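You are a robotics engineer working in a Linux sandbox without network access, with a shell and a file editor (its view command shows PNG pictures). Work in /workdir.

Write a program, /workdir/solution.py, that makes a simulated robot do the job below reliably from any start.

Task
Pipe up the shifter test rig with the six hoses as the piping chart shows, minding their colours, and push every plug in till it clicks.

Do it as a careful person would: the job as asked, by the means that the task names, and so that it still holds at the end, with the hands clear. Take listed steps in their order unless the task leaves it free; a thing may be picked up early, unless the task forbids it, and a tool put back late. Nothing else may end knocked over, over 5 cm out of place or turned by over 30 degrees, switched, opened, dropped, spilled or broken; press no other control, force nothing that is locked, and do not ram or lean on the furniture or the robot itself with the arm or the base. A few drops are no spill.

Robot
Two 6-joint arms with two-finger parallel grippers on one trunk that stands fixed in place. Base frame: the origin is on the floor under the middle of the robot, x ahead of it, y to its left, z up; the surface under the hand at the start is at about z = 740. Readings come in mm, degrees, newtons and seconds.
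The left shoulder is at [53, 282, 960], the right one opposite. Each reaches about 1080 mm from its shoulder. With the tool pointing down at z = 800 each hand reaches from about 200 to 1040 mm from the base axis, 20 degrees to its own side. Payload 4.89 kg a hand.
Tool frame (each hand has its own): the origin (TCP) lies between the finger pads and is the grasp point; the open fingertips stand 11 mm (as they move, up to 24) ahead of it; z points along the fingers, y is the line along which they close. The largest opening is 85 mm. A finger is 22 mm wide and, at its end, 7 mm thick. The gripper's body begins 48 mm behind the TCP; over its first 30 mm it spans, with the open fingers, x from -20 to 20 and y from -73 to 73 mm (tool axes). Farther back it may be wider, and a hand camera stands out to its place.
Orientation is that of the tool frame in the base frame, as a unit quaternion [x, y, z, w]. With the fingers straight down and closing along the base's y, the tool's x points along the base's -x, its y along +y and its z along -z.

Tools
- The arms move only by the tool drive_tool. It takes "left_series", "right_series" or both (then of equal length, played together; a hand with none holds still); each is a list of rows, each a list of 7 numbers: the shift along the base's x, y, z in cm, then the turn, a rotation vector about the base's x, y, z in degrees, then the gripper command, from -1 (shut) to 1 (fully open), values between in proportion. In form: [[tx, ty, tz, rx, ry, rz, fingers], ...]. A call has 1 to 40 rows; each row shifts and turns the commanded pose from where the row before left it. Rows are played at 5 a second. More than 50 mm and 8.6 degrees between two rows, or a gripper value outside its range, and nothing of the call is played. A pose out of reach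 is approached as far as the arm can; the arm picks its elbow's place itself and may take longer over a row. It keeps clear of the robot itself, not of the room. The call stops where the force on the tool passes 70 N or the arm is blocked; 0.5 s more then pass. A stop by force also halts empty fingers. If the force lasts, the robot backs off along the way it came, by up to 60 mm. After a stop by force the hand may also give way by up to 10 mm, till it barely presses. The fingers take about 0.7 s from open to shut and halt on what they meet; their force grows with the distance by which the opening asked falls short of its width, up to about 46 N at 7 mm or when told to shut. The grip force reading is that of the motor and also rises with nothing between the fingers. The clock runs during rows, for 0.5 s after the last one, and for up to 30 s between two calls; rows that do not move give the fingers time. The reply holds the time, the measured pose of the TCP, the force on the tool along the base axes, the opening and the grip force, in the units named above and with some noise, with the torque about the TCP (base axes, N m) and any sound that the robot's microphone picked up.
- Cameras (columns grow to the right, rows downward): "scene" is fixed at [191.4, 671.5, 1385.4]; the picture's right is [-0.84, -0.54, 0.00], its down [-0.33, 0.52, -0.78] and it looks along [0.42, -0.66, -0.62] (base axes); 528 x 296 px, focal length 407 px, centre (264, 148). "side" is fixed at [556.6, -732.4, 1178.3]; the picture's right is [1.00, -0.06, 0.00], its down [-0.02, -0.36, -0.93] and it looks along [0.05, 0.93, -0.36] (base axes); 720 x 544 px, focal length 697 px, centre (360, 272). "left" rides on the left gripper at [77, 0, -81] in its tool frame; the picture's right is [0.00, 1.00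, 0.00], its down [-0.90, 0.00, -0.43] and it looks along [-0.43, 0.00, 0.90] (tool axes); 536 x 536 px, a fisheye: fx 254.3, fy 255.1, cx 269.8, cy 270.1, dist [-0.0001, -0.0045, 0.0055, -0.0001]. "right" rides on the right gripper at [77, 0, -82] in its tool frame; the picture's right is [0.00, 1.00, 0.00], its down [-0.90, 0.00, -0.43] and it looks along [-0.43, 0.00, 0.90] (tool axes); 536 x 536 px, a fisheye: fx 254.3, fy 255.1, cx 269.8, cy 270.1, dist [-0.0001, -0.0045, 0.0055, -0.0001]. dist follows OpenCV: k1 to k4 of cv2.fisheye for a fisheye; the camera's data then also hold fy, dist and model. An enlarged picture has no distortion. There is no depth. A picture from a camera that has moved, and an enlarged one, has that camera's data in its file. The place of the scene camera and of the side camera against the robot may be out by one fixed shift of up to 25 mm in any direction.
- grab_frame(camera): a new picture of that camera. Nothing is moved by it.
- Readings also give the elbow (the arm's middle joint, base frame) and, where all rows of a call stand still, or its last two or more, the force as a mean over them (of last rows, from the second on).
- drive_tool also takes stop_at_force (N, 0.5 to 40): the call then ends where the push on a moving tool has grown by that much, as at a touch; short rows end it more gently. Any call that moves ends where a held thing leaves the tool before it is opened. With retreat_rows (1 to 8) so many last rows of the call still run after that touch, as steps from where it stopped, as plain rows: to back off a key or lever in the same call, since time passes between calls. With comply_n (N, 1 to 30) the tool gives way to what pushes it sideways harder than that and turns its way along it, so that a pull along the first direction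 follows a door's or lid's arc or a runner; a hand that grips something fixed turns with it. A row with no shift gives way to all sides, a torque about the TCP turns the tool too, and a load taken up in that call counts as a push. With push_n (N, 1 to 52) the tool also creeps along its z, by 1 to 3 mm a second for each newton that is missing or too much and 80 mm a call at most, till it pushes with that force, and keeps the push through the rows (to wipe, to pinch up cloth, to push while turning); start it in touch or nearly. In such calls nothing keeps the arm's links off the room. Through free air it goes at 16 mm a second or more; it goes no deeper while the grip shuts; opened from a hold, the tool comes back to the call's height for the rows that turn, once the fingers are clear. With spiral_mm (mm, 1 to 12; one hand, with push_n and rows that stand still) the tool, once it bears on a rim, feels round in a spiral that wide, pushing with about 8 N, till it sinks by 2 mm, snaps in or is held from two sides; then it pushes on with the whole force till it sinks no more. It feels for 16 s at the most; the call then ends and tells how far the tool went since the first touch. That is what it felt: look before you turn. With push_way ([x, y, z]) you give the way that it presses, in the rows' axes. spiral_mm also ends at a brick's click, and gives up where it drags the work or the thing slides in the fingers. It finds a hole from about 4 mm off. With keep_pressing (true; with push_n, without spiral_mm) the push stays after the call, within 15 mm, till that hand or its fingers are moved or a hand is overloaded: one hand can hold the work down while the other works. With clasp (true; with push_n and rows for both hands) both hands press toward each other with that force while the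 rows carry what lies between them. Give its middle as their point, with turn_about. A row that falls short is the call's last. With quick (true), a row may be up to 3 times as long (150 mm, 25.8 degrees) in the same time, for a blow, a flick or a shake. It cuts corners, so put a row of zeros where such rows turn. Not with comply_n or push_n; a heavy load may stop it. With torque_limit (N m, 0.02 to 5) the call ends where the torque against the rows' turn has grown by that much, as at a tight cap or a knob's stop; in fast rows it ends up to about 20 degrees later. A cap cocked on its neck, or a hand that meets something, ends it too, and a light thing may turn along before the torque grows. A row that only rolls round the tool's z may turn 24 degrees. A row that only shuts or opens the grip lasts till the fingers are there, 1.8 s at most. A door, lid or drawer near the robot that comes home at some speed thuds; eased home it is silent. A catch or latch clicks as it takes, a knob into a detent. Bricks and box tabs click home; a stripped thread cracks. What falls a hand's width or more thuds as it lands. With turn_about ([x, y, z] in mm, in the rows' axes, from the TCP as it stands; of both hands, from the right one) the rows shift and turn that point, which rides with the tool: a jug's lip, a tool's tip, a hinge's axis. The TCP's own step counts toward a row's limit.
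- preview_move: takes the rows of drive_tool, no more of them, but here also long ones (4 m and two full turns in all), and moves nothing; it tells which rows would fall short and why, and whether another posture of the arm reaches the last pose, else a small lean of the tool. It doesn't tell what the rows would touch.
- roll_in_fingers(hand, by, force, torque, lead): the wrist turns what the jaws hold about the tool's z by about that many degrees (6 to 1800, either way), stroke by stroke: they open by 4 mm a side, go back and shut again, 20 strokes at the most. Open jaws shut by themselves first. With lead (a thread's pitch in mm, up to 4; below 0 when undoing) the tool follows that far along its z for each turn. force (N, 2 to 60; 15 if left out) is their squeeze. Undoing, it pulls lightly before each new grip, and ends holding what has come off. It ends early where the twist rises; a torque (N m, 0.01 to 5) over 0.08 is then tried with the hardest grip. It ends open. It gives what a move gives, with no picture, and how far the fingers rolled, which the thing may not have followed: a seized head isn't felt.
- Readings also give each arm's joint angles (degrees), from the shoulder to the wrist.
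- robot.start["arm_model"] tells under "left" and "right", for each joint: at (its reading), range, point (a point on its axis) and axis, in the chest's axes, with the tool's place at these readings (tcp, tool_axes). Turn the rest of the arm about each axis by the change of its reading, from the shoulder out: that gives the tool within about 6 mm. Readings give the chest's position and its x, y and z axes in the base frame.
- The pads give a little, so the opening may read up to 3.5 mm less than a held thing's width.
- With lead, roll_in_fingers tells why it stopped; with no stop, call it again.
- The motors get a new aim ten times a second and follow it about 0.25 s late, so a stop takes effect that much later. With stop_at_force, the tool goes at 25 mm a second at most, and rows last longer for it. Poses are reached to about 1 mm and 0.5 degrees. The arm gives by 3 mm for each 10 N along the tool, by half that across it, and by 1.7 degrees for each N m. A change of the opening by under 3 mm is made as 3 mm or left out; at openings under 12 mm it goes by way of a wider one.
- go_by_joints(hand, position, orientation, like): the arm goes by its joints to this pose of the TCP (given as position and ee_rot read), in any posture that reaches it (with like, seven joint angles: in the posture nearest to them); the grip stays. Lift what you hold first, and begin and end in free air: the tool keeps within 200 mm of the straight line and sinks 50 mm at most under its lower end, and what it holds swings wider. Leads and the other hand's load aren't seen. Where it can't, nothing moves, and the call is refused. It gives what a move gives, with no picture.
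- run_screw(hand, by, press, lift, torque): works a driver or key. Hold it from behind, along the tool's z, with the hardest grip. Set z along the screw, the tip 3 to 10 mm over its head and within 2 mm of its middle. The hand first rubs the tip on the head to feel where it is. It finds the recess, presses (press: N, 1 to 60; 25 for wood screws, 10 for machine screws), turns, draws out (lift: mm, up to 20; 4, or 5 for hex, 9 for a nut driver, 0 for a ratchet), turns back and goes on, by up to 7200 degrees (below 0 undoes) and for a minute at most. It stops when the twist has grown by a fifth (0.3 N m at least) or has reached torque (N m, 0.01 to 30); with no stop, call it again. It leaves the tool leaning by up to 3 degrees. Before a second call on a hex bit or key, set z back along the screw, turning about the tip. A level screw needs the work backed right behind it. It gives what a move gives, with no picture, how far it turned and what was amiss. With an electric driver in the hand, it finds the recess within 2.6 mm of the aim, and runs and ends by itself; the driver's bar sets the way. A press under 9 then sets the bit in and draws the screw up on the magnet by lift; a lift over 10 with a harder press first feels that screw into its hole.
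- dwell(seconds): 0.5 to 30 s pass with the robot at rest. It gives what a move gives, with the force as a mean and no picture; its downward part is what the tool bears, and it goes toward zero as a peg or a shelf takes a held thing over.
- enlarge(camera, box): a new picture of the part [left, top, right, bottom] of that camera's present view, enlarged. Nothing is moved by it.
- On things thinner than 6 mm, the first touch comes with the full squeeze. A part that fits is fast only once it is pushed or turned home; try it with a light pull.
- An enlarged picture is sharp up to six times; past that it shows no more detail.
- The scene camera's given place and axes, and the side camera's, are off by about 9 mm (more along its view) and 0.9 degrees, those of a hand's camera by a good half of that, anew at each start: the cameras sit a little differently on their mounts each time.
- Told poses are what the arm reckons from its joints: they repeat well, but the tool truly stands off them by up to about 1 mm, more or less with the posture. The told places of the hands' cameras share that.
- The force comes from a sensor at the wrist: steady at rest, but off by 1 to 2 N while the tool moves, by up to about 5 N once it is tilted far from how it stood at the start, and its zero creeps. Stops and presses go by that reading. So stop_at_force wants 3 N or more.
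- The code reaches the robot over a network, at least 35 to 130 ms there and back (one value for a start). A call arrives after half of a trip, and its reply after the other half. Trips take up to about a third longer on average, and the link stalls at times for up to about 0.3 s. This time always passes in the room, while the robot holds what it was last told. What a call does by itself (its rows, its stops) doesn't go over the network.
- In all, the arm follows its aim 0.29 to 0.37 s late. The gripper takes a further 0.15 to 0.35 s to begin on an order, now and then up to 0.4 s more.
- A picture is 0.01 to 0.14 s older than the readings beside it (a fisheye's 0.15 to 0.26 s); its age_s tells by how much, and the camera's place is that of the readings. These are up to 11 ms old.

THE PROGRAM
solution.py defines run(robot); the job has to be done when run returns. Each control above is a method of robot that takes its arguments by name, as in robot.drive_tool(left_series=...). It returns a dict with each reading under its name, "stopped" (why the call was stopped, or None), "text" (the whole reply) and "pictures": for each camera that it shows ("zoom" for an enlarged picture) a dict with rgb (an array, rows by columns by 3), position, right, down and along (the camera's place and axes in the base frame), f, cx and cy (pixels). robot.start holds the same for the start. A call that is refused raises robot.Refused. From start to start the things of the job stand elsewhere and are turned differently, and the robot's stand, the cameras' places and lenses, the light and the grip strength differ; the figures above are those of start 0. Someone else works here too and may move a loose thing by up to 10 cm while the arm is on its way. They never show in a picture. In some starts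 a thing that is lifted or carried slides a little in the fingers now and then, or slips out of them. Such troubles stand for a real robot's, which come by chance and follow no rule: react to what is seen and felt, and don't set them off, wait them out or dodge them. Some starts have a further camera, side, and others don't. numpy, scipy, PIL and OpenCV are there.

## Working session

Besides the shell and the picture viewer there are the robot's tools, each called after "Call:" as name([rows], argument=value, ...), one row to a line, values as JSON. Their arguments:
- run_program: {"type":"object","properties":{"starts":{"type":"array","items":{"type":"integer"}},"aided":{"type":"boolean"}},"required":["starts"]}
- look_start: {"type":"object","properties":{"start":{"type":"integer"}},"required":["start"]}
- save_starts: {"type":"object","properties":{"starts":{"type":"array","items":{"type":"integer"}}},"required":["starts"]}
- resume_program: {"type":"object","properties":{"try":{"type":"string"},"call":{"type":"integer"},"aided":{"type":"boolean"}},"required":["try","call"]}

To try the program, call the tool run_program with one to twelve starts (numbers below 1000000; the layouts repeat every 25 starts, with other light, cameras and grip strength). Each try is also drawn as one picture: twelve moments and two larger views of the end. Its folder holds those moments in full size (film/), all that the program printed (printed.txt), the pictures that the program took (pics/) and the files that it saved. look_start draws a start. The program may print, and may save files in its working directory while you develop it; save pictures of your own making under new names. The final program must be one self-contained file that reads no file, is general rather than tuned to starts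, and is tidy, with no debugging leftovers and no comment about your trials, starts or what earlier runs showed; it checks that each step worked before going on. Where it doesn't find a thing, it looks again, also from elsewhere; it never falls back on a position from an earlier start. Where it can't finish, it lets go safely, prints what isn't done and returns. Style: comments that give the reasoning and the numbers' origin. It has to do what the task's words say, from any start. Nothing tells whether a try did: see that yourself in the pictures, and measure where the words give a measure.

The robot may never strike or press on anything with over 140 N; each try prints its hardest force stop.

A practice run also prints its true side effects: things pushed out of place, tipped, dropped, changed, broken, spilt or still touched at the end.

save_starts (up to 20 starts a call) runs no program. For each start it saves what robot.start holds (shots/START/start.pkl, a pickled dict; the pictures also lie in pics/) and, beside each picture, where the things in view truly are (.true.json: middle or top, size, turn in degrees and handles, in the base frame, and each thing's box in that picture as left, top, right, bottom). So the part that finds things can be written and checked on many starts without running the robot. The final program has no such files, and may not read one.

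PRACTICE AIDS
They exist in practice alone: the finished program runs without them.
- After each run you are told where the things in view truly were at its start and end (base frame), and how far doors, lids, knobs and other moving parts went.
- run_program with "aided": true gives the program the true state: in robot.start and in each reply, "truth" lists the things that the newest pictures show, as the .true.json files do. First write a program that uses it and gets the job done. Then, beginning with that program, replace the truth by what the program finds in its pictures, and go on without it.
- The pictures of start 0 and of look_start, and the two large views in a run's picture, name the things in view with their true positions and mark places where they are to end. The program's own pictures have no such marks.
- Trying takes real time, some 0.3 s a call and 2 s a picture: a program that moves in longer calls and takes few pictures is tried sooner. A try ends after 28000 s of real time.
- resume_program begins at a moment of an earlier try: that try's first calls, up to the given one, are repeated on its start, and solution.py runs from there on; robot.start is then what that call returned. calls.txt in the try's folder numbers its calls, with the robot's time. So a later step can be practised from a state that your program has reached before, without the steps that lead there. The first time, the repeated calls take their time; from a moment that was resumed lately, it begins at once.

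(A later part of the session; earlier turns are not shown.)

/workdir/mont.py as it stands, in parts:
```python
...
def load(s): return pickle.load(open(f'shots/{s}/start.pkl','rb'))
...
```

```bash
cd /workdir; cat src/d_work.py
```

```text
GRASP_POINT = 13.5             # from a plug's rear: the pads then hold the barrel and leave the nut free
PLUG_OPENING, HOSE_OPENING = 22.0, 16.0        # a few mm of play a side, and little room taken
CLEAR = 0.035                  # share of the ground under the fingers that blur alone may colour
TRAVEL_HEIGHT = 130.0          # of the TCP: the fingertips then pass over the rig, which is 90 mm high
CARRY_HEIGHT = 68.0            # of a carried plug: the fingertips then pass over the plugs in the ports
GIVE = 0.31                    # mm that the arm gives for each N
SAG = 1.0                      # the hand sinks that much under a push, so it aims that much high
# The bore takes a nipple from about 2 mm off. Its height is what the camera above it sees worst.
PROBES = [(0, 0), (0, 3), (0, -3), (2.5, 0), (-2.5, 0), (0, 6), (0, -6)]
GENTLE = 7.0                   # a hose weighs next to nothing, so this much force means that something is caught


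def feel_table(hand, spot):
    """Touch the table with the shut fingers at a free spot and keep its height."""
    hand.opening = 0.0
    above = spot + (FINGER_REACH + 20) * UP
    hand.follow([(above + 130 * UP, tool_turn()), (above, None)])
    hand.shift(-50 * UP, step=2, rest=0, stop_at_force=4)
    touched = bool(hand.stopped)
    hand.wait(2)
    if touched:
        hand.table = hand.position[2] - FINGER_REACH
    hand.opening = FULL_GAP
    hand.shift(100 * UP, rest=0)
    return touched


def calibrate(hand, rough):
    """Find the ports, and with them how the hand's camera sits, from five sides. True if the views agree."""
    hand.rig = Rig([*rough.middle[:2], hand.table + PORT_HEIGHT], rough.yaw)
    pictures = []
    for offset, yaw, lean, back, up, width in [(110, 0, 25, 110, 140, 130), (110, 35, 22, 70, 100, 130),
                                               (110, -35, 22, 70, 100, 130), (190, 0, 15, 50, 75, 95), (60, 0, 15, 50, 75, 95)]:
        rig, offset = hand.rig, offset * hand.sign
        hand.go(rig.port(offset) - back * heading(rig.yaw + yaw) + up * UP, tool_turn(rig.yaw + yaw, lean), rest=3)
        view = hand.look_at([rig.port(offset - width), rig.port(offset + width)])
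        bores = find_bores(view, rig, 35 if len(pictures) < 3 else 10)
        pictures.append((view.picture, bores))
        if bores:
            hand.rig, hand.mount, _ = fit_rig_and_mount([p for p in pictures if p[1]], rig, hand.mount)
    sightings = [(p, find_bores(View(p, hand.mount), hand.rig, 4)) for p, _ in pictures]
    sightings = [s for s in sightings if s[1]]
    if len(sightings) < 4:
        return False
    hand.rig, hand.mount, miss = fit_rig_and_mount(sightings, hand.rig, hand.mount)
    note('calibrated', hand.side, hand.table, hand.rig.middle, hand.rig.yaw, hand.mount[3:], round(miss, 2), [len(s[1]) for s in sightings])  #DEV
    return miss < 0.6


def rise(hand):
    """Straight up to where the hand may move freely."""
    if hand.aim[2] < hand.table + TRAVEL_HEIGHT - 1:
        hand.go(np.array([*hand.aim[:2], hand.table + TRAVEL_HEIGHT]), rest=0)


def survey(hand, distance, offset, height, seated):
    """Map the table with the camera that high over a place. A slight lean puts the fingers out of the picture."""
    rise(hand)
    rig, turn = hand.rig, tool_turn(hand.rig.yaw, -8.0)
    hand.opening = FULL_GAP
    hand.go(rig.spot(distance, offset, height) - turn.apply(hand.camera_offset), turn, rest=4)
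    corners = [rig.spot(max(distance + a * height, -25), offset + b * height) for a in (-0.66, 0.8) for b in (-0.85, 0.85)]
    table_map = TableMap(hand.look(), hand, np.min(corners, axis=0).round(), np.max(corners, axis=0).round())
    table_map.read_hoses(seated)
    keep_map(table_map)  #DEV
    return table_map


def sight_of(hand, plug):
    view = hand.look_at(grid(plug.middle, plug.axis, plug.side, [-35, 40], [-35, 35]))
    return view, hose_colours(hose_strengths(view.rgb, hand.wood))


def close_on(hand, position, turn, width):
    """Lower the open fingers from just above to this pose and shut them. True if they hold something that wide."""
    hand.go(position + 14 * UP, turn, step=8, rest=0, stop_at_force=GENTLE)
    if not hand.stopped:
        hand.go(position, turn, step=3, rest=2, stop_at_force=5)
    state(hand, '  lowered')  #DEV
    if hand.position[2] < position[2] + 1.5:
        opening = hand.opening
        hand.set_opening(0.0)
        state(hand, '  shut')  #DEV
        if abs(hand.gap - width) < 1.6:
            return True
        hand.set_opening(opening)
    rise(hand)
    return False


def let_go(hand, opening):
    hand.set_opening(opening)
    rise(hand)


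def hose_pose(hand, point, yaw):
    """The pose for pinching a hose: the fingertips have to reach below its middle, 2 mm over the table."""
    shoulder = np.array([55.0, 420.0 * hand.sign])             # the arm can't fold to less than 285 mm from here
    away = point[:2] - shoulder
    return np.r_[shoulder + unit(away) * max(np.linalg.norm(away), 290.0), hand.table + FINGER_REACH + 0.7], tool_turn(yaw)


def plug_pose(plug):
    """The pose for taking a plug: the fingertips reach 5 mm below its axis, which is 2 mm over the table."""
    return plug.point(GRASP_POINT) + (FINGER_REACH - 5.0) * UP, tool_turn(plug.yaw)


def can_take(table_map, plug, seated):
    hand = table_map.hand
    crowding = table_map.crowding(plug.point(GRASP_POINT), plug.yaw, PLUG_OPENING, plug.colour, BARREL_RADIUS, plug)
    note('  can take', plug.colour, np.array(hand.rig.local(plug.point(45.))), plug.yaw, round(crowding, 3), hand.rig.clears(*plug_pose(plug), PLUG_OPENING, seated))  #DEV
    return crowding < CLEAR and hand.rig.clears(*plug_pose(plug), PLUG_OPENING, seated)


def pinch(hose, wanted, easy_yaw, seated):
    """Pinch a hose at the clear place nearest to one of the wanted steps of its path.

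    Of the two yaws that fit a place, the one nearer to easy_yaw is taken. Returns the place and that yaw, or None.
    """
    hand, options = hose.map.hand, []
    for index in range(4, len(hose.path) - 4):
        piece = hose.path[index - 3:index + 4]
        centre = hose.map.view.on_plane(hose.map.view.project(piece.mean(axis=0)), (hand.table + HOSE_RADIUS) * UP)
        yaw = easy_yaw + wrap(2 * (yaw_of(piece[-1] - piece[0]) - easy_yaw)) / 2
        if hand.rig.clears(*hose_pose(hand, centre, yaw), HOSE_OPENING, seated):
            crowding = hose.map.crowding(piece.mean(axis=0), yaw, HOSE_OPENING, hose.colour, HOSE_RADIUS + 1)
            options.append((abs(index - np.array(wanted)).min() * TRACE_STEP / 60 + crowding / CLEAR, index, centre, yaw))
    if not options:
        return None
    _, index, centre, yaw = min(options, key=lambda option: option[0])
    note('  pinch', hose.colour, 'at', index, 'wanted', wanted, 'of', len(hose.path), 'cost', round(_, 2), 'yaw', yaw)  #DEV
    position, turn = hose_pose(hand, centre, yaw)
    hand.opening = HOSE_OPENING
    hand.place(position + 60 * UP, turn, via=[(position + 110 * UP, turn)])
    return (centre, yaw) if close_on(hand, position, turn, 2 * HOSE_RADIUS) else None


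def drag(hand, poses, lift):
    """Lift a pinched hose by so many mm, pull it through these poses and lay it down."""
    hand.follow([(hand.aim + lift * UP, None)] + [(position + lift * UP, turn) for position, turn in poses]
                + [(poses[-1][0] + 2 * UP, None)], step=20, stop_at_force=GENTLE)
    state(hand, '  dragged')  #DEV
    let_go(hand, HOSE_OPENING)


class Grip:
    """A plug in a hand, kept as it was seen at one pose of that hand."""

    def __init__(self, hand, plug):
        # The flat pads centre the barrel between them and turn it parallel to themselves.
        across = hand.turn.apply([0, 1, 0])
        middle = plug.middle - across * ((plug.middle - hand.position) @ across)
        self.hand, self.pose = hand, (hand.position, hand.turn)
        self.plug = plug.with_values(np.r_[middle, yaw_of(across) - 90, plug.rise])

    def now(self):
        return self.plug.moved(self.pose, (self.hand.position, self.hand.turn))

    def holds(self):
        return abs(self.hand.gap - 2 * BARREL_RADIUS) < 2.0

    def depth(self):
        """How far the nipple's tip is past the ports' faces."""
        return -self.hand.rig.local(self.now().point(PLUG_LENGTH))[0]

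    def look_again(self):
        """See whether the plug has slid in the fingers, and allow for it. False if it no longer sits fit to be pushed.

        The pads shade the barrel's sides, so its width says nothing about its distance.
        """
        expected = self.now()
        sight = sight_of(self.hand, expected)
        seen, share = fit_plug(expected, [sight], np.array([4, 1, 4, 1.0, 1.5]), keep_range=True)
        note('  in hand', seen.values() - expected.values(), 'tip', seen.point(45.) - expected.point(45.), round(share, 2))  #DEV
        keep('hand', sight[0].rgb)  #DEV
        self.plug, self.pose = seen, (self.hand.position, self.hand.turn)
        return share > 0.4 and np.linalg.norm(seen.middle - expected.middle) < 6 and abs(seen.rise - expected.rise) < 12

    def pose_for(self, tip):
        """The hand's pose that puts the nipple's tip there, pointing the way that plugs go in."""
        rig = self.hand.rig
        swing = Rotation.from_matrix(np.array([rig.inward, rig.left, UP]).T @ self.plug.frame)
        return tip + swing.apply(self.pose[0] - self.plug.point(PLUG_LENGTH)), swing * self.pose[1]


def take_plug(hand, plug):
    """Measure a plug from two sides, the second time from right above the grasp, and take it. Returns a Grip or None."""
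    hand.opening = PLUG_OPENING
    hand.go(plug.middle + 20 * plug.axis + 50 * hand.sign * plug.side + 125 * UP, tool_turn(plug.yaw), rest=3)
    sights = [sight_of(hand, plug)]
    plug, share = fit_plug(plug, sights, np.array([8, 8, 1, 15, 2.0]))
    if share < 0.3:
        keep('unseen', sights[0][0].rgb)  #DEV
        return None
    position, turn = plug_pose(plug)
    hand.place(position + 60 * UP, turn, via=[(position + 85 * UP, turn)])
    sights.append(sight_of(hand, plug))
    plug, share = fit_plug(plug, sights, np.array([8, 8, 3, 15, 3.0]), first_reach=4.0)
    note('  plug', plug.middle - hand.table * UP, plug.yaw, 'rise', plug.rise, 'share', round(share, 2))  #DEV
    if plug.middle[2] < hand.table + PLUG_REST + 2.5 and abs(plug.rise - PLUG_TILT) < 5:       # it lies on the table
        lying = plug.with_values(np.r_[plug.middle[:2], hand.table + PLUG_REST, plug.yaw, PLUG_TILT])
        plug, _ = fit_plug(lying, sights, np.array([8, 8, 0.05, 15, 0.2]), first_reach=2.0)
    if share < 0.45:
        keep('unseen', sights[1][0].rgb)  #DEV
        return None
    return Grip(hand, plug) if close_on(hand, *plug_pose(plug), 2 * BARREL_RADIUS) else None


def carry(grip, offset, swing):
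    """Bring a plug over a port's front. It comes in from swing mm to the side, where friction keeps the other plug."""
    hand, rig = grip.hand, grip.hand.rig
    plug = grip.now()
    distance, _ = rig.local(plug.point(PLUG_LENGTH))
    poses = [(hand.aim + (hand.table + CARRY_HEIGHT - plug.middle[2]) * UP, None)]
    if distance > 160:
        poses.append(grip.pose_for(rig.spot(135, offset + swing, CARRY_HEIGHT)))
    poses += [grip.pose_for(rig.spot(14, offset + side, CARRY_HEIGHT)) for side in (swing, 0)]
    hand.follow(poses, step=20, rest=0, stop_at_force=GENTLE)
    state(hand, '  carried')  #DEV
    return not hand.stopped and grip.holds()


def enter(grip, offset):
    """Line the held plug up with a port and feel its nipple into the bore. True once it is in."""
    hand, rig = grip.hand, grip.hand.rig
    hand.place(*grip.pose_for(rig.spot(11, offset, PORT_HEIGHT + SAG)))
    if not (grip.holds() and grip.look_again()):
        return False
    for side, up in PROBES:
        position, turn = grip.pose_for(rig.spot(3, offset + side, PORT_HEIGHT + SAG + up))
        hand.place(position, turn)
        if not grip.holds():
            break
        hand.shift(12 * rig.inward, step=2, rest=2, stop_at_force=20)
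        state(hand, '  probe %s %s depth %.1f' % (side, up, grip.depth()))  #DEV
        if grip.depth() > 2.5 or "snap" in hand.heard:         # the rim would have stopped it at 0
            return True
        hand.go(position, turn, step=4, rest=0)
    return False


def push_home(grip):
    """Push a plug that is in its bore harder and harder until it clicks, then take the load off. True if it clicked."""
    hand, inward = grip.hand, grip.hand.rig.inward
    clicked = "snap" in hand.heard
    for force in (30.0, 42.0, 54.0):                           # push fits go home at 45 N at most
        if clicked or not grip.holds():
            break
        hand.shift((max(SEAT_DEPTH - grip.depth(), 0.0) + (force + hand.force @ inward) * GIVE) * inward, step=1.5)
        clicked = "snap" in hand.heard
        state(hand, '  push depth %.1f' % grip.depth())  #DEV
    hand.shift((hand.force + 2.0 * inward) * GIVE, step=3)
    state(hand, '  eased')  #DEV
    return clicked


def lay_down(grip):
    """Put a plug that didn't go in onto the table, far enough from the rig to be taken again."""
    hand, rig = grip.hand, grip.hand.rig
    if grip.holds():
        hand.shift(-max(grip.depth() + 55, 0.0) * rig.inward, step=5, stop_at_force=40)
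        hand.shift((hand.table + PLUG_REST + 1 - grip.now().middle[2]) * UP, step=5, stop_at_force=5)
    state(hand, '  laid down')  #DEV


def standing_out(hand, colour, offset):
    """By how many mm the plug in a port stands out from its seat, or None if no plug of that colour is seen there."""
    seated = hand.rig.seated_plug(offset, colour)
    sight = sight_of(hand, seated)
    seen, share = fit_plug(seated, [sight], np.array([6, 0.7, 0.1, 1.0, 0.2]), first_reach=8.0)
    note('  seat', colour, offset, seen.values() - seated.values(), round(share, 2))  #DEV
    if share < 0.7 or abs(seen.values() - seated.values())[0] > 1.5: keep('seat', sight[0].rgb)  #DEV
    return (seated.rear - seen.rear) @ seated.axis if share > 0.45 else None
```

```bash
cd /workdir; cat src/e_job.py; cat src/x_dev.py
```

```text
# Loose hoses wait in lanes 130 mm apart, in the order in which they lie, from FRONT to LANE_END before the ports.
# A hose in its ports hangs out by 180 mm; a U with its plugs is 195 mm long and, once pulled, up to 95 mm wide.
LANES = {("yellow", 1): 325, ("red", 1): 195, ("blue", 1): 65, ("red", -1): -65, ("blue", -1): -195, ("yellow", -1): -325}
FRONT, LANE_END = 205.0, 440.0


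class Job:
    def __init__(self, robot):
        self.robot = robot
        self.hands = {1: Hand(robot, "left"), -1: Hand(robot, "right")}
        self.seated = {}           # the colour of the plug in each port that is done, by the port's offset
        self.active = None         # the side of the hand that is at work
        self.sides = {}            # the newest map of each side, as long as nothing has been moved there
        self.looks = 0

    def park(self, hand):
        rise(hand)
        hand.go(np.array([480.0, hand.sign * 400.0, hand.table + 280.0]), tool_turn(), rest=0)

    def use(self, sign):
        """The hand of that side, with the other one out of its way."""
        if self.active != sign:
            self.park(self.hands[-sign])
            self.active = sign
        return self.hands[sign]

    def prepare(self):
        views = [View(self.robot.start["pictures"][hand.side]) for hand in self.hands.values()]
        rough, _ = find_rig(views, TABLE_GUESS)
        for sign in self.hands:
            hand = self.use(sign)
            if not (feel_table(hand, rough.spot(430, sign * 200)) and calibrate(hand, rough)):
                return False
        return True

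    def survey(self, sign, distance, offset, height=260.0):
        """A map from over this place, or rather from near it: each look is from elsewhere, in case one misses something."""
        self.looks += 1
        shift = 18.0 * heading(137.5 * self.looks)
        return survey(self.use(sign), distance + shift[0] / 2, offset + shift[1], height, self.seated)

    def survey_side(self, sign):
        self.sides[sign] = self.survey(sign, 205, sign * 180, 350)
        return self.sides[sign]

    def loose_hoses(self):
        """The loose hoses on both sides, each with the side whose ports it is meant for."""
        maps = [self.sides.get(sign) or self.survey_side(sign) for sign in (self.active, -self.active)]
        seen = [hose for table_map in maps for hose in table_map.hoses if hose.seat is None]
        hoses = []
        for hose in sorted(seen, key=lambda h: (h.second is None, -h.map.hand.sign * h.map.hand.rig.local(h.bend)[1])):
            if all(np.linalg.norm(a.middle - b.middle) > 12 or a.colour != b.colour for h in hoses for a in h.plugs for b in hose.plugs):
                hose.offset = hose.map.hand.rig.local(hose.points)[1].mean()
                hoses.append(hose)
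        for hose in hoses:
            twins = [h.offset for h in hoses if h.colour == hose.colour and h.second and hose.second]
            parting = np.mean(twins if len(twins) == 2 else [LANES[hose.colour, sign] for sign in self.hands])
            hose.side = 1 if hose.offset > parting else -1
        return hoses

    def in_front(self, hose):
        return hose.seat is None and hose.map.hand.rig.local(hose.points)[0].min() < FRONT

    def tow(self, hose):
        """Pull a loose hose back into its lane, so that the plugs trail and point at the rig.

        It is pinched where a leg meets the bend: on the bend the pads would spread the legs, on a leg the drag would
        close them.
        """
        note('tow', hose.colour, hose.side)  #DEV
        lane = LANES[hose.colour, hose.side]
        distance, offset = hose.map.hand.rig.local(hose.bend)
        self.sides = {sign: m for sign, m in self.sides.items() if sign != hose.side and abs(hose.offset) > 150}
        table_map = self.survey(hose.side, distance - 65, offset)
        hand, rig = table_map.hand, table_map.hand.rig
        again = [h for h in table_map.hoses if h.colour == hose.colour and h.seat is None]
        hose = min(again, key=lambda h: np.linalg.norm(h.bend - hose.bend) + 50 * (h.second is None), default=None)
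        if hose is None:
            return
        swing = wrap(rig.yaw - hose.yaw)
        middle = np.linalg.norm(hose.path - hose.bend, axis=1).argmin()
        held = pinch(hose, [middle - 9, middle + 9], hose.yaw + swing / 2 * (abs(swing) > 90), self.seated)
        if held:
            centre, yaw = held
            reach = Rotation.from_euler("z", swing, degrees=True).apply(centre - hose.bend)
            bend_goals = [rig.spot(d, lane) for d in (np.clip(distance + 20, FRONT + 25, LANE_END - 80), LANE_END)]
            drag(hand, [hose_pose(hand, goal + reach, yaw + swing) for goal in bend_goals], 22)

    def clear_front(self):
        """Lay the loose hoses into their lanes, so that none gets buried. The rearmost goes first: its way is free."""
        for _ in range(12):
            strays = [hose for hose in self.loose_hoses() if self.in_front(hose)]
            if not strays:
                return
            self.tow(max(strays, key=lambda h: h.map.hand.rig.local(h.path)[0].max()))

    def free_plug(self, hose, plug, sign):
        """Move a plug that the fingers can't get at by its hose, to a clear place on that side of the other plug."""
        note('free', hose.colour)  #DEV
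        hand, mate = hose.map.hand, hose.second if plug is hose.first else hose.first
        if plug is None:           # hidden: it has to be where the hose ends
            if len(hose.path) * TRACE_STEP < 0.7 * HOSE_LENGTH:
                return
            plug = Plug(hose.colour, hose.path[-1], yaw_of(hose.path[-1] - hose.path[-4]))
        options = []
        for lag in (0, 15, 30, 45):            # friction holds the springy U within these bounds
            for side in range(45, 120, 14):
                rear = mate.rear - lag * heading(mate.yaw) + sign * side * mate.side
                goal = Plug(plug.colour, [*rear[:2], hose.map.level], mate.yaw + sign * (side - 52) / 3)
                way = np.linalg.norm(goal.middle - plug.middle)
                if way > 20 and hand.rig.clears(*plug_pose(goal), PLUG_OPENING + 12, self.seated):
                    crowding = hose.map.crowding(goal.point(GRASP_POINT), goal.yaw, PLUG_OPENING + 16, plug.colour, np.inf, plug)
                    options.append((crowding / CLEAR + abs(side - 70) / 50 + way / 200, goal))
        if not options:
            return
        goal = min(options, key=lambda option: option[0])[1]
        swing = wrap(goal.yaw - plug.yaw)
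        held = pinch(hose, [6 if plug is hose.first else len(hose.path) - 7], plug.yaw + swing / 2, self.seated)
        if held:
            centre, yaw = held
            reach = Rotation.from_euler("z", swing, degrees=True).apply(centre - plug.rear)
            drag(hand, [hose_pose(hand, goal.rear + reach, yaw + swing)], 55)

    def plug_in(self, hand, plug, offset, swing):
        grip = take_plug(hand, plug)
        if grip is None:
            return
        if carry(grip, offset, swing) and enter(grip, offset) and push_home(grip):
            self.seated[offset] = plug.colour
        else:
            lay_down(grip)
        let_go(hand, PLUG_OPENING + 3)
        if offset in self.seated: hand.wait(2); standing_out(hand, plug.colour, offset)  #DEV

    def connect(self, colour, inner, outer):
        sign = int(np.sign(inner))
        for _ in range(7):
            note('connect', colour, inner, outer, 'seated', inner in self.seated, outer in self.seated)  #DEV
            if inner not in self.seated:
                table_map = self.survey_side(sign)
                hand = table_map.hand
                hoses = [h for h in table_map.hoses if h.colour == colour and h.seat is None and h.second]
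                hose = max(hoses, key=lambda h: sign * hand.rig.local(h.bend)[1], default=None)
                if hose is None or any(self.in_front(h) for h in table_map.hoses):
                    self.sides.pop(-sign, None)
                    self.clear_front()
                    continue
                plug = hose.end_on(-sign)
                if not can_take(table_map, plug, self.seated):
                    self.free_plug(hose, plug, -sign)
                    continue
                crowded = any(0 < sign * (port - inner) < 160 and sign * port > sign * outer for port in self.seated)
                self.plug_in(hand, plug, inner, sign * (-25 if crowded else 70))
            elif outer not in self.seated:
                table_map = self.survey(sign, 100, inner + sign * 80)
                hose = next((h for h in table_map.hoses if h.seat == inner), None)
                if hose is None:
                    continue
                if hose.second is None or not can_take(table_map, hose.second, self.seated):
                    self.free_plug(hose, hose.second, sign)
                    continue
                self.plug_in(table_map.hand, hose.second, outer, 0)
            else:
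                return True
        return False


def run(robot):
    job = Job(robot)
    if not job.prepare():
        print("Not done: the rig's ports were not found.")
        return
    job.clear_front()
    for colour, inner, outer in CHART:
        checkpoint(job)  #DEV
        job.connect(colour, PORTS[inner], PORTS[outer])
    job.survey_side(1); job.survey_side(-1)  #DEV
    for hand in job.hands.values():
        job.park(hand)
    print(len(job.seated), 'seated')  #DEV

import pickle, os
LOG=[]; CALLS=[0]
def note(*a):
    with open('log.txt','a') as f: print('%4d'%CALLS[0],*[np.round(x,1) if isinstance(x,(np.ndarray,float,np.floating)) else x for x in a],file=f)
def keep(tag,im):
    LOG.append(tag); note('  pic',len(LOG),tag); cv2.imwrite('dev_%03d_%s.jpg'%(len(LOG),tag),np.ascontiguousarray(im[...,::-1]),[1,88])
def drawmap(M,plugs=(),paths=(),marks=()):
    im=M.view.sample(M.view.rgb,M.points).copy()
    for p in paths: cv2.polylines(im,[np.round(M.pixel(p)).astype(np.int32)],False,(255,255,255),1)
    for p in plugs:
        a,b=np.round(M.pixel(p.point(np.array([0,45.])))).astype(int); cv2.line(im,tuple(map(int,a)),tuple(map(int,b)),(0,0,0),1); cv2.circle(im,tuple(map(int,a)),2,(0,255,0),-1)
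    for p in marks: cv2.circle(im,tuple(map(int,np.round(M.pixel(p)))),4,(255,0,255),1)
    return np.ascontiguousarray(im.transpose(1,0,2)[::-1,::-1])
def state(h,tag): note(tag,h.position,'aim-err',h.aim-h.position,'F',h.force,'gap',h.gap,(h.stopped or '')[:90],h.heard)
def dump(hands,name): pickle.dump({s:(h.mount,h.table,h.wood,h.rig and (h.rig.middle,h.rig.yaw),h.opening,h.lens,h.camera_offset,h.camera_axes) for s,h in hands.items()},open(name,'wb'))
def undump(robot,name):
    D=pickle.load(open(name,'rb')); H={}
    robot.start['pictures']={s:D[s][5] for s in D}
    for s,d in D.items():
        h=H[s]=Hand(robot,s); h.mount,h.table,h.wood,r,h.opening,h.lens,h.camera_offset,h.camera_axes=d; h.rig=r and Rig(*r)
    return H
def outside(robot,cam,centre,half=200):
    v=View(pickle.load(open('/workdir/shots/0/start.pkl','rb'))['pictures'][cam]); c=v.project(centre); r=half*v.focal[0]/np.linalg.norm(centre-v.position)
    H,W=v.rgb.shape[:2]
    return robot.enlarge(camera=cam,box=[int(max(0,c[0]-r)),int(max(0,c[1]-r)),int(min(W,c[0]+r)),int(min(H,c[1]+r))])['pictures']['zoom']['rgb']
def keep_map(M):
    keep('map',drawmap(M,[p for h in M.hoses for p in h.plugs],[h.path for h in M.hoses]))
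    note('  hoses',[(h.colour[0],h.seat,len(h.path)*(1 if h.second else -1)) for h in M.hoses])
def checkpoint(job):
    dump({h.side:h for h in job.hands.values()},'state_%d.pkl'%CALLS[0]); note('checkpoint',job.seated)
LIMIT=1500
class OutOfTime(BaseException): pass
def tick(t):
    CALLS[0]=t
    if t>LIMIT: raise OutOfTime()
_run=run
def run(robot):
    try: _run(robot)
    except OutOfTime: print('dev time limit')
```

```bash
cd /workdir; grep -v 'pic \|hoses \[\|lowered\|shut\|eased\|checkpoint\|carried' runs/015_start3/log.txt | sed -e 's/aim-err \[[^]]*\]//' | cut -c1-150; nproc; ls runs/015_start3 | head -20
```

```text
  25 calibrated left 739.6 [733.6  -3.7 783.6] 0.0 [ 3.5 -5.3  5.6] 0.0 [6, 6, 6, 4, 5]
  52 calibrated right 739.6 [734.9  -2.5 783.6] -0.0 [ 2.   0.7 -6.2] 0.1 [7, 5, 6, 4, 5]
  62 tow yellow 1
  66   pinch yellow at 30 wanted [np.int64(30), np.int64(48)] of 78 cost 0.0 yaw 2.7
  88   dragged [333.6 339.2 765.9]  F [ 0.6 -0.3  0.2] gap 4.3  
  94 tow blue -1
 101   pinch blue at 30 wanted [np.int64(30), np.int64(48)] of 78 cost 0.0 yaw 36.3
 121   dragged [ 315.5 -172.3  766.7]  F [ 0.  -0.6  1.8] gap 4.0  
 127 tow yellow -1
 131   pinch yellow at 29 wanted [np.int64(29), np.int64(47)] of 77 cost 0.0 yaw 34.5
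 156   dragged [ 319.4 -302.9  765.9]  F [-0.2 -0.1 -0.2] gap 3.7  
 162 tow red -1
 166   pinch red at 30 wanted [np.int64(30), np.int64(48)] of 78 cost 0.0 yaw -30.3
 193   dragged [314.2 -93.5 766.2]  F [-0.2 -0.  -0.2] gap 4.0  
 205 tow red 1
 208   pinch red at 29 wanted [np.int64(29), np.int64(47)] of 77 cost 0.0 yaw 8.7
 234   dragged [316.6 214.2 766.3]  F [ 0.3 -0.3  0.4] gap 4.3  
 240 tow blue 1
 244   pinch blue at 30 wanted [np.int64(30), np.int64(48)] of 78 cost 0.0 yaw -32.0
 272   dragged [313.8  35.2 766.6]  F [-0.  -0.3 -0. ] gap 3.7  
 285 connect blue 21 106 seated False False
 291   can take blue [260.8   3.2] -10.0 0.0 True
 300   plug [442.9   5.7   6.9] -13.6 rise -5.5 share 1.0
 328   in hand [-0.5 -0.8 -0.5 -0.6  1.8] tip [-0.5 -1.1  0.5] 0.9
 336   probe 0 0 depth 6.5 [708.3  17.7 801.6]  F [-6.  -1.  -2.3] gap 14.3  
 339   push depth 13.3 [715.4  17.3 802. ]  F [-21.    2.4   0.2] gap 14.3  snap
 345   seat blue 21 [ 0.6  0.  -0.   0.3 -0.1] 0.9
 345 connect blue 21 106 seated True False
 347   can take blue [135.9 221.5] 80.0 0.0 True
 357   plug [592.2 185.    5.7] 75.7 rise -1.4 share 1.0
 377   in hand [ 0.6 -0.6  0.5  0.2 -1.3] tip [ 0.6 -0.5 -0.2] 0.7
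 384   probe 0 0 depth 6.4 [708.2 102.9 803. ]  F [-9.4  1.2  1.8] gap 14.3  
 387   push depth 12.8 [714.9 102.8 802.3]  F [-27.1   2.6   3.2] gap 14.3  snap
 393   seat blue 106 [ 0.8  0.3 -0.   0.2 -0.1] 1.0
 393 connect blue 21 106 seated True True
 393 connect yellow 66 256 seated False False
 396   can take yellow [246.2 283.8] 0.0 0.0 True
 405   plug [458.1 281.4   8.1] -1.1 rise -1.3 share 1.0
 435   in hand [-0.3 -0.7 -0.2 -0.4 -0.9] tip [-0.3 -0.9 -0.7] 0.9
 442   probe 0 0 depth 4.6 [707.3  62.8 803.2]  F [-11.   -1.    0.9] gap 14.3  
 445   push depth 12.7 [715.6  62.7 803.5]  F [-27.4   1.4   3.7] gap 14.3  snap
 451   seat yellow 66 [ 1.2 -0.1 -0.   0.5 -0. ] 1.0
 451 connect yellow 66 256 seated True False
 454   can take yellow [173.5 260. ] 90.0 0.0 True
 462   plug [560.1 223.2   7.3] 89.7 rise 1.7 share 1.0
 484   in hand [ 0.2 -0.5  0.2 -0.6  0.5] tip [ 0.2 -0.9  0.5] 0.7
 491   probe 0 0 depth 6.7 [708.8 252.4 803.4]  F [-7.3 -1.3 -0.1] gap 13.9  
 494   push depth 13.7 [716.1 252.3 803.5]  F [-24.4   1.6   2.8] gap 13.9  snap
 500   seat yellow 256 [ 1.4 -0.3 -0.   0.6 -0. ] 1.0
 500 connect yellow 66 256 seated True True
 500 connect red 146 196 seated False False
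 503   can take red [262.3 166.8] 0.0 0.0 True
 512   plug [441.2 164.7   7. ] 1.7 rise -0.7 share 1.0
 538   in hand [ 0.1 -0.6  0.1 -0.1 -0.5] tip [ 0.1 -0.7 -0.2] 1.0
 544   probe 0 0 depth 6.3 [708.7 142.7 803.3]  F [-7.8  1.8  1.9] gap 14.3  
 547   push depth 13.2 [715.8 142.8 803.4]  F [-25.7   3.3   5. ] gap 14.3  snap
 553   seat red 146 [ 1.   0.2 -0.  -0.  -0. ] 1.0
 553 connect red 146 196 seated True False
 555   can take red [267.6 276.8] 120.0 0.0 True
 566   plug [481.2 244.4   6.9] 122.4 rise 0.6 share 1.0
 589   in hand [-0.  -0.7  0.  -1.   1.1] tip [-0.  -1.3  0.6] 0.9
 595   probe 0 0 depth 6.5 [708.2 191.9 802.2]  F [-6.  -1.5  0. ] gap 13.9  
 598   push depth 13.2 [715.2 191.9 802.5]  F [-27.2   1.7   5.6] gap 13.9  snap
 604   seat red 196 [ 1.2 -0.5  0.   0.6 -0. ] 1.0
 604 connect red 146 196 seated True True
 604 connect blue -21 -106 seated False False
 610   can take blue [ 259.  -141.1] 10.0 0.0 True
 619   plug [ 446.  -148.2    6.5] 11.7 rise -2.6 share 1.0
 647   in hand [-0.1  0.  -0.1  0.1 -1. ] tip [-0.1  0.1 -0.6] 0.9
 654   probe 0 0 depth 6.3 [709.6 -23.5 803. ]  F [-11.4  -2.2  -0.6] gap 14.3  
 657   push depth 9.0 [712.6 -23.3 803.5]  F [-33.   -4.9   4.3] gap 14.3  
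 659   push depth 13.6 [717.3 -23.6 802.9]  F [-36.   -4.8   3.7] gap 14.3  snap
 665   seat blue -21 [ 0.6  0.  -0.   0.2 -0. ] 1.0
 665 connect blue -21 -106 seated True False
 667   can take blue [ 191.3 -211.4] -100.0 0.0 True
 678   plug [ 551.5 -179.9    6.1] -94.1 rise -1.2 share 1.0
 700   in hand [ 0.6 -0.1  0.4 -0.1 -0.6] tip [ 0.6 -0.1  0.1] 0.8
 708   probe 0 0 depth 6.3 [ 709.3 -108.4  801.9]  F [-7.5 -0.7 -0.4] gap 14.3  
 710   push depth 12.9 [ 716.1 -108.5  802.2]  F [-26.2  -3.6   4.3] gap 14.3  snap
 717   seat blue -106 [ 1.   0.1 -0.   0.4 -0. ] 1.0
 717 connect blue -21 -106 seated True True
 717 connect red -66 -196 seated False False
 719   can take red [270.1 -20.1] 10.0 0.0 True
 728   plug [435.1 -28.8   7.3] 4.1 rise -0.3 share 1.0
 756   in hand [ 0.2 -0.   0.1  0.   0.5] tip [ 0.2 -0.   0.4] 0.9
 763   probe 0 0 depth 6.4 [709.8 -68.6 805.1]  F [-10.5  -0.8   1.5] gap 14.3  
 766   push depth 12.9 [716.5 -68.3 805.3]  F [-29.7  -2.1   4.8] gap 14.3  snap
 772   seat red -66 [ 0.9  0.1  0.   0.1 -0. ] 1.0
 772 connect red -66 -196 seated True False
 775   can take red [  82.5 -253.5] -60.0 0.0 True
 784   plug [ 636.3 -227.2    8. ] -59.8 rise -0.0 share 1.0
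 801   in hand [ 0.3  0.1  0.2 -0.7  1.1] tip [ 0.3 -0.2  0.8] 0.9
 809   probe 0 0 depth 6.6 [ 709.  -199.1  803.8]  F [-10.   -0.9   2. ] gap 14.3  
 811   push depth 13.0 [ 715.6 -198.7  804.3]  F [-25.   -1.6   4.3] gap 14.3  snap
 818   seat red -196 [ 1.  -0.3  0.   0.8 -0. ] 1.0
 818 connect red -66 -196 seated True True
 818 connect yellow -146 -256 seated False False
 820   can take yellow [ 258.9 -278.1] 10.0 0.0 True
 830   plug [ 448.6 -285.3    7.3] 8.0 rise 0.8 share 1.0
 857   in hand [-0.3  0.1 -0.2 -0.5 -0.2] tip [-0.3 -0.2 -0.3] 0.9
 865   probe 0 0 depth 4.5 [ 708.3 -148.8  804.2]  F [-14.1  -1.5   2.5] gap 14.3  
 868   push depth 12.9 [ 716.9 -148.7  803.9]  F [-30.7  -2.8   4.2] gap 14.3  snap
 874   seat yellow -146 [ 0.8 -0.1  0.   0.5 -0. ] 1.0
 874 connect yellow -146 -256 seated True False
 876   can take yellow [ 181.6 -331.9] -90.0 0.0 True
 886   plug [ 552.8 -300.7    8.4] -92.3 rise 0.4 share 1.0
 908   in hand [ 0.4 -0.2  0.3 -0.5 -0.6] tip [ 0.4 -0.4 -0. ] 0.8
 916   probe 0 0 depth 6.5 [ 710.  -258.5  801.5]  F [-9.  -0.7 -0.4] gap 14.3  
 918   push depth 13.2 [ 716.9 -258.5  801.9]  F [-26.5  -2.8   4.8] gap 14.3  snap
 924   seat yellow -256 [ 1.  -0.   0.   0.4 -0. ] 1.0
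 924 connect yellow -146 -256 seated True True
2
calls.txt
dev_001_map.jpg
dev_002_map.jpg
dev_003_map.jpg
dev_004_map.jpg
dev_005_map.jpg
dev_006_map.jpg
dev_007_map.jpg
dev_008_map.jpg
dev_009_map.jpg
dev_010_map.jpg
dev_011_map.jpg
dev_012_map.jpg
dev_013_map.jpg
dev_014_map.jpg
dev_015_map.jpg
dev_016_map.jpg
dev_017_map.jpg
dev_018_hand.jpg
dev_019_map.jpg
```

View /workdir/runs/015_start3/film.png

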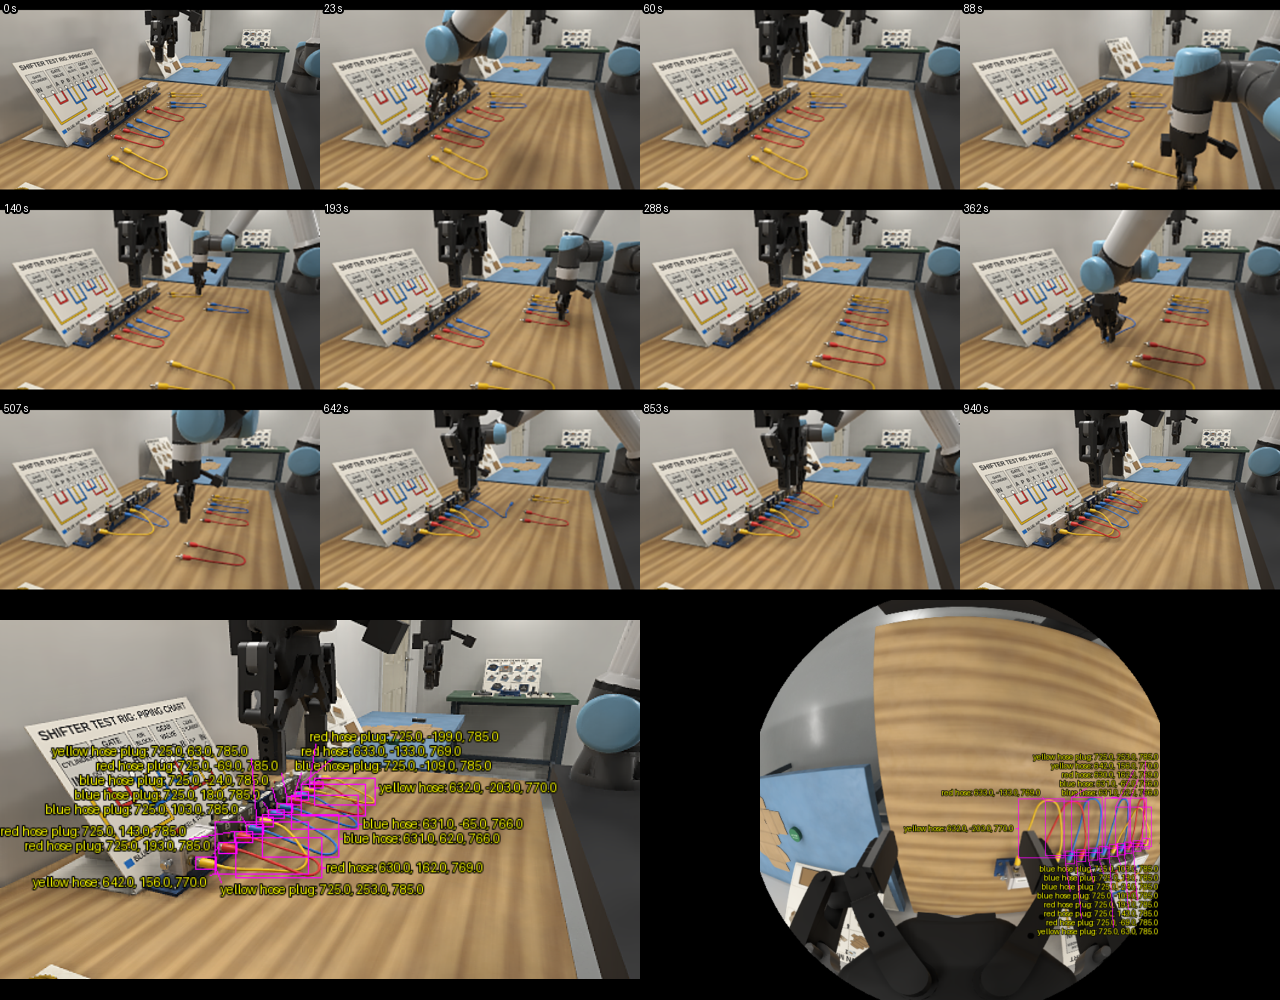

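```bash
cd /workdir; cp -r src v/src_run015; python3 - <<'E'
import pickle,json,glob,numpy as np
d=pickle.load(open('shots/0/start.pkl','rb'))
for j in d['arm_model']['left']['joints'] if 'joints' in d['arm_model']['left'] else d['arm_model']['left'].items(): print(j)
print(d['pictures']['left'].keys())
zs=[]
for s in range(25):
    f=sorted(glob.glob(f'shots/{s}/pics/*scene*.true.json'))
    t=json.load(open(f[0]))
    t=t if isinstance(t,list) else t.get('things',t)
    if s==0: print([x.get('name') for x in t]); print(t[0])
    zs.append([ (x.get('middle') or x.get('top'))[2] for x in t if 'plug' in x.get('name','')][:1])
print(zs)
E
cat sh.py; cat mont.py | head -30
```

```text
('at', [2.98, 6.7, 0.0, 94.15, 100.9, 90.03, 3.06])
('range', [[-170.0, 170.0], [-95.0, 112.0], [0.0, 0.0], [2.0, 164.0], [-66.0, 273.0], [-170.0, 170.0], [-175.0, 175.0]])
('point', [[60.0, 420.0, 0.0], [52.8, 282.2, 0.0], [52.8, 282.2, 0.0], [109.2, 410.4, 422.1], [493.7, 390.4, 348.3], [487.1, 263.6, 348.3], [587.0, 258.5, 248.4]])
('axis', [[0.0, 0.0, -1.0], [0.0519, 0.9986, 0.0], [0.0, 0.0, 0.0], [0.0519, 0.9986, 0.0], [-0.0519, -0.9986, 0.0], [0.9987, -0.0519, 0.0008], [-0.0008, -0.0005, 1.0]])
('slides', [False, False, False, False, False, False, False])
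('tcp', [587.1, 258.5, 106.3])
('tool_axes', [[-1.0, -0.0014, -0.0008], [-0.0014, 1.0, 0.0005], [0.0008, 0.0005, -1.0]])
dict_keys(['position', 'right', 'down', 'along', 'f', 'cx', 'cy', 'fy', 'dist', 'model', 'age_s', 'rgb'])
['blue hose', 'blue hose plug', 'blue hose plug', 'blue hose', 'blue hose plug', 'blue hose plug', 'red hose', 'red hose plug', 'red hose plug', 'red hose', 'red hose plug', 'red hose plug', 'yellow hose', 'yellow hose plug', 'yellow hose plug', 'yellow hose']
{'name': 'blue hose', 'centre': [599.0, 148.0, 743.0], 'corners': [[537.0, 152.0, 742.0], [661.0, 95.0, 747.0], [680.0, 144.0, 747.0], [551.0, 187.0, 742.0]], 'top_z': 747.0, 'box': [200, 170, 252, 216]}
from mont import *
import glob
run=sorted(glob.glob('runs/*'))[-1] if sys.argv[1]=='-' else glob.glob('runs/'+sys.argv[1])[0]
F=sorted(glob.glob(run+'/dev_*'+(sys.argv[2] if len(sys.argv)>2 else '')+'*'))
cols=int(sys.argv[3]) if len(sys.argv)>3 else 4; w=int(sys.argv[4]) if len(sys.argv)>4 else 400
if len(sys.argv)>5: F=[f for f in F if eval(sys.argv[5],{'i':int(f.split('dev_')[1][:3])})]
I=[(f.split('dev_')[1][:-4],cv2.imread(f)[...,::-1]) for f in F]
h=int(max(im.shape[0]/im.shape[1] for _,im in I)*w); h=min(h,w)
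save('v/a.png',sheet(I,cols,w,h)); print(len(I))
import pickle, cv2, numpy as np, sys
def load(s): return pickle.load(open(f'shots/{s}/start.pkl','rb'))
def sheet(ims, cols, w, h):
    rows=(len(ims)+cols-1)//cols
    out=np.zeros((rows*h,cols*w,3),np.uint8)
    for i,(t,im) in enumerate(ims):
        s=min(w/im.shape[1],h/im.shape[0])
        im=cv2.resize(im,None,fx=s,fy=s,interpolation=cv2.INTER_AREA if s<1 else cv2.INTER_CUBIC)
        im=np.ascontiguousarray(im)
        cv2.putText(im,str(t),(4,16),0,0.55,(255,0,255),2)
        out[(i//cols)*h:(i//cols)*h+im.shape[0],(i%cols)*w:(i%cols)*w+im.shape[1]]=im
    return out
def save(n,im): cv2.imwrite(n,im[...,::-1])
if __name__=='__main__':
    D={s:load(s) for s in range(25)}
    for s,d in D.items():
        print(s,d['left_position'],d['right_position'],d['chest position'],{c:(p['rgb'].shape[:2],round(p['f'])) for c,p in d['pictures'].items()})
    save('v/scene.png',sheet([(s,d['pictures']['scene']['rgb']) for s,d in D.items()],4,480,280))
    save('v/side.png',sheet([(s,d['pictures']['side']['rgb']) for s,d in D.items() if 'side' in d['pictures']],4,480,360))Traceback (most recent call last):
  File "<stdin>", line 11, in <module>
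TypeError: 'NoneType' object is not subscriptable
```

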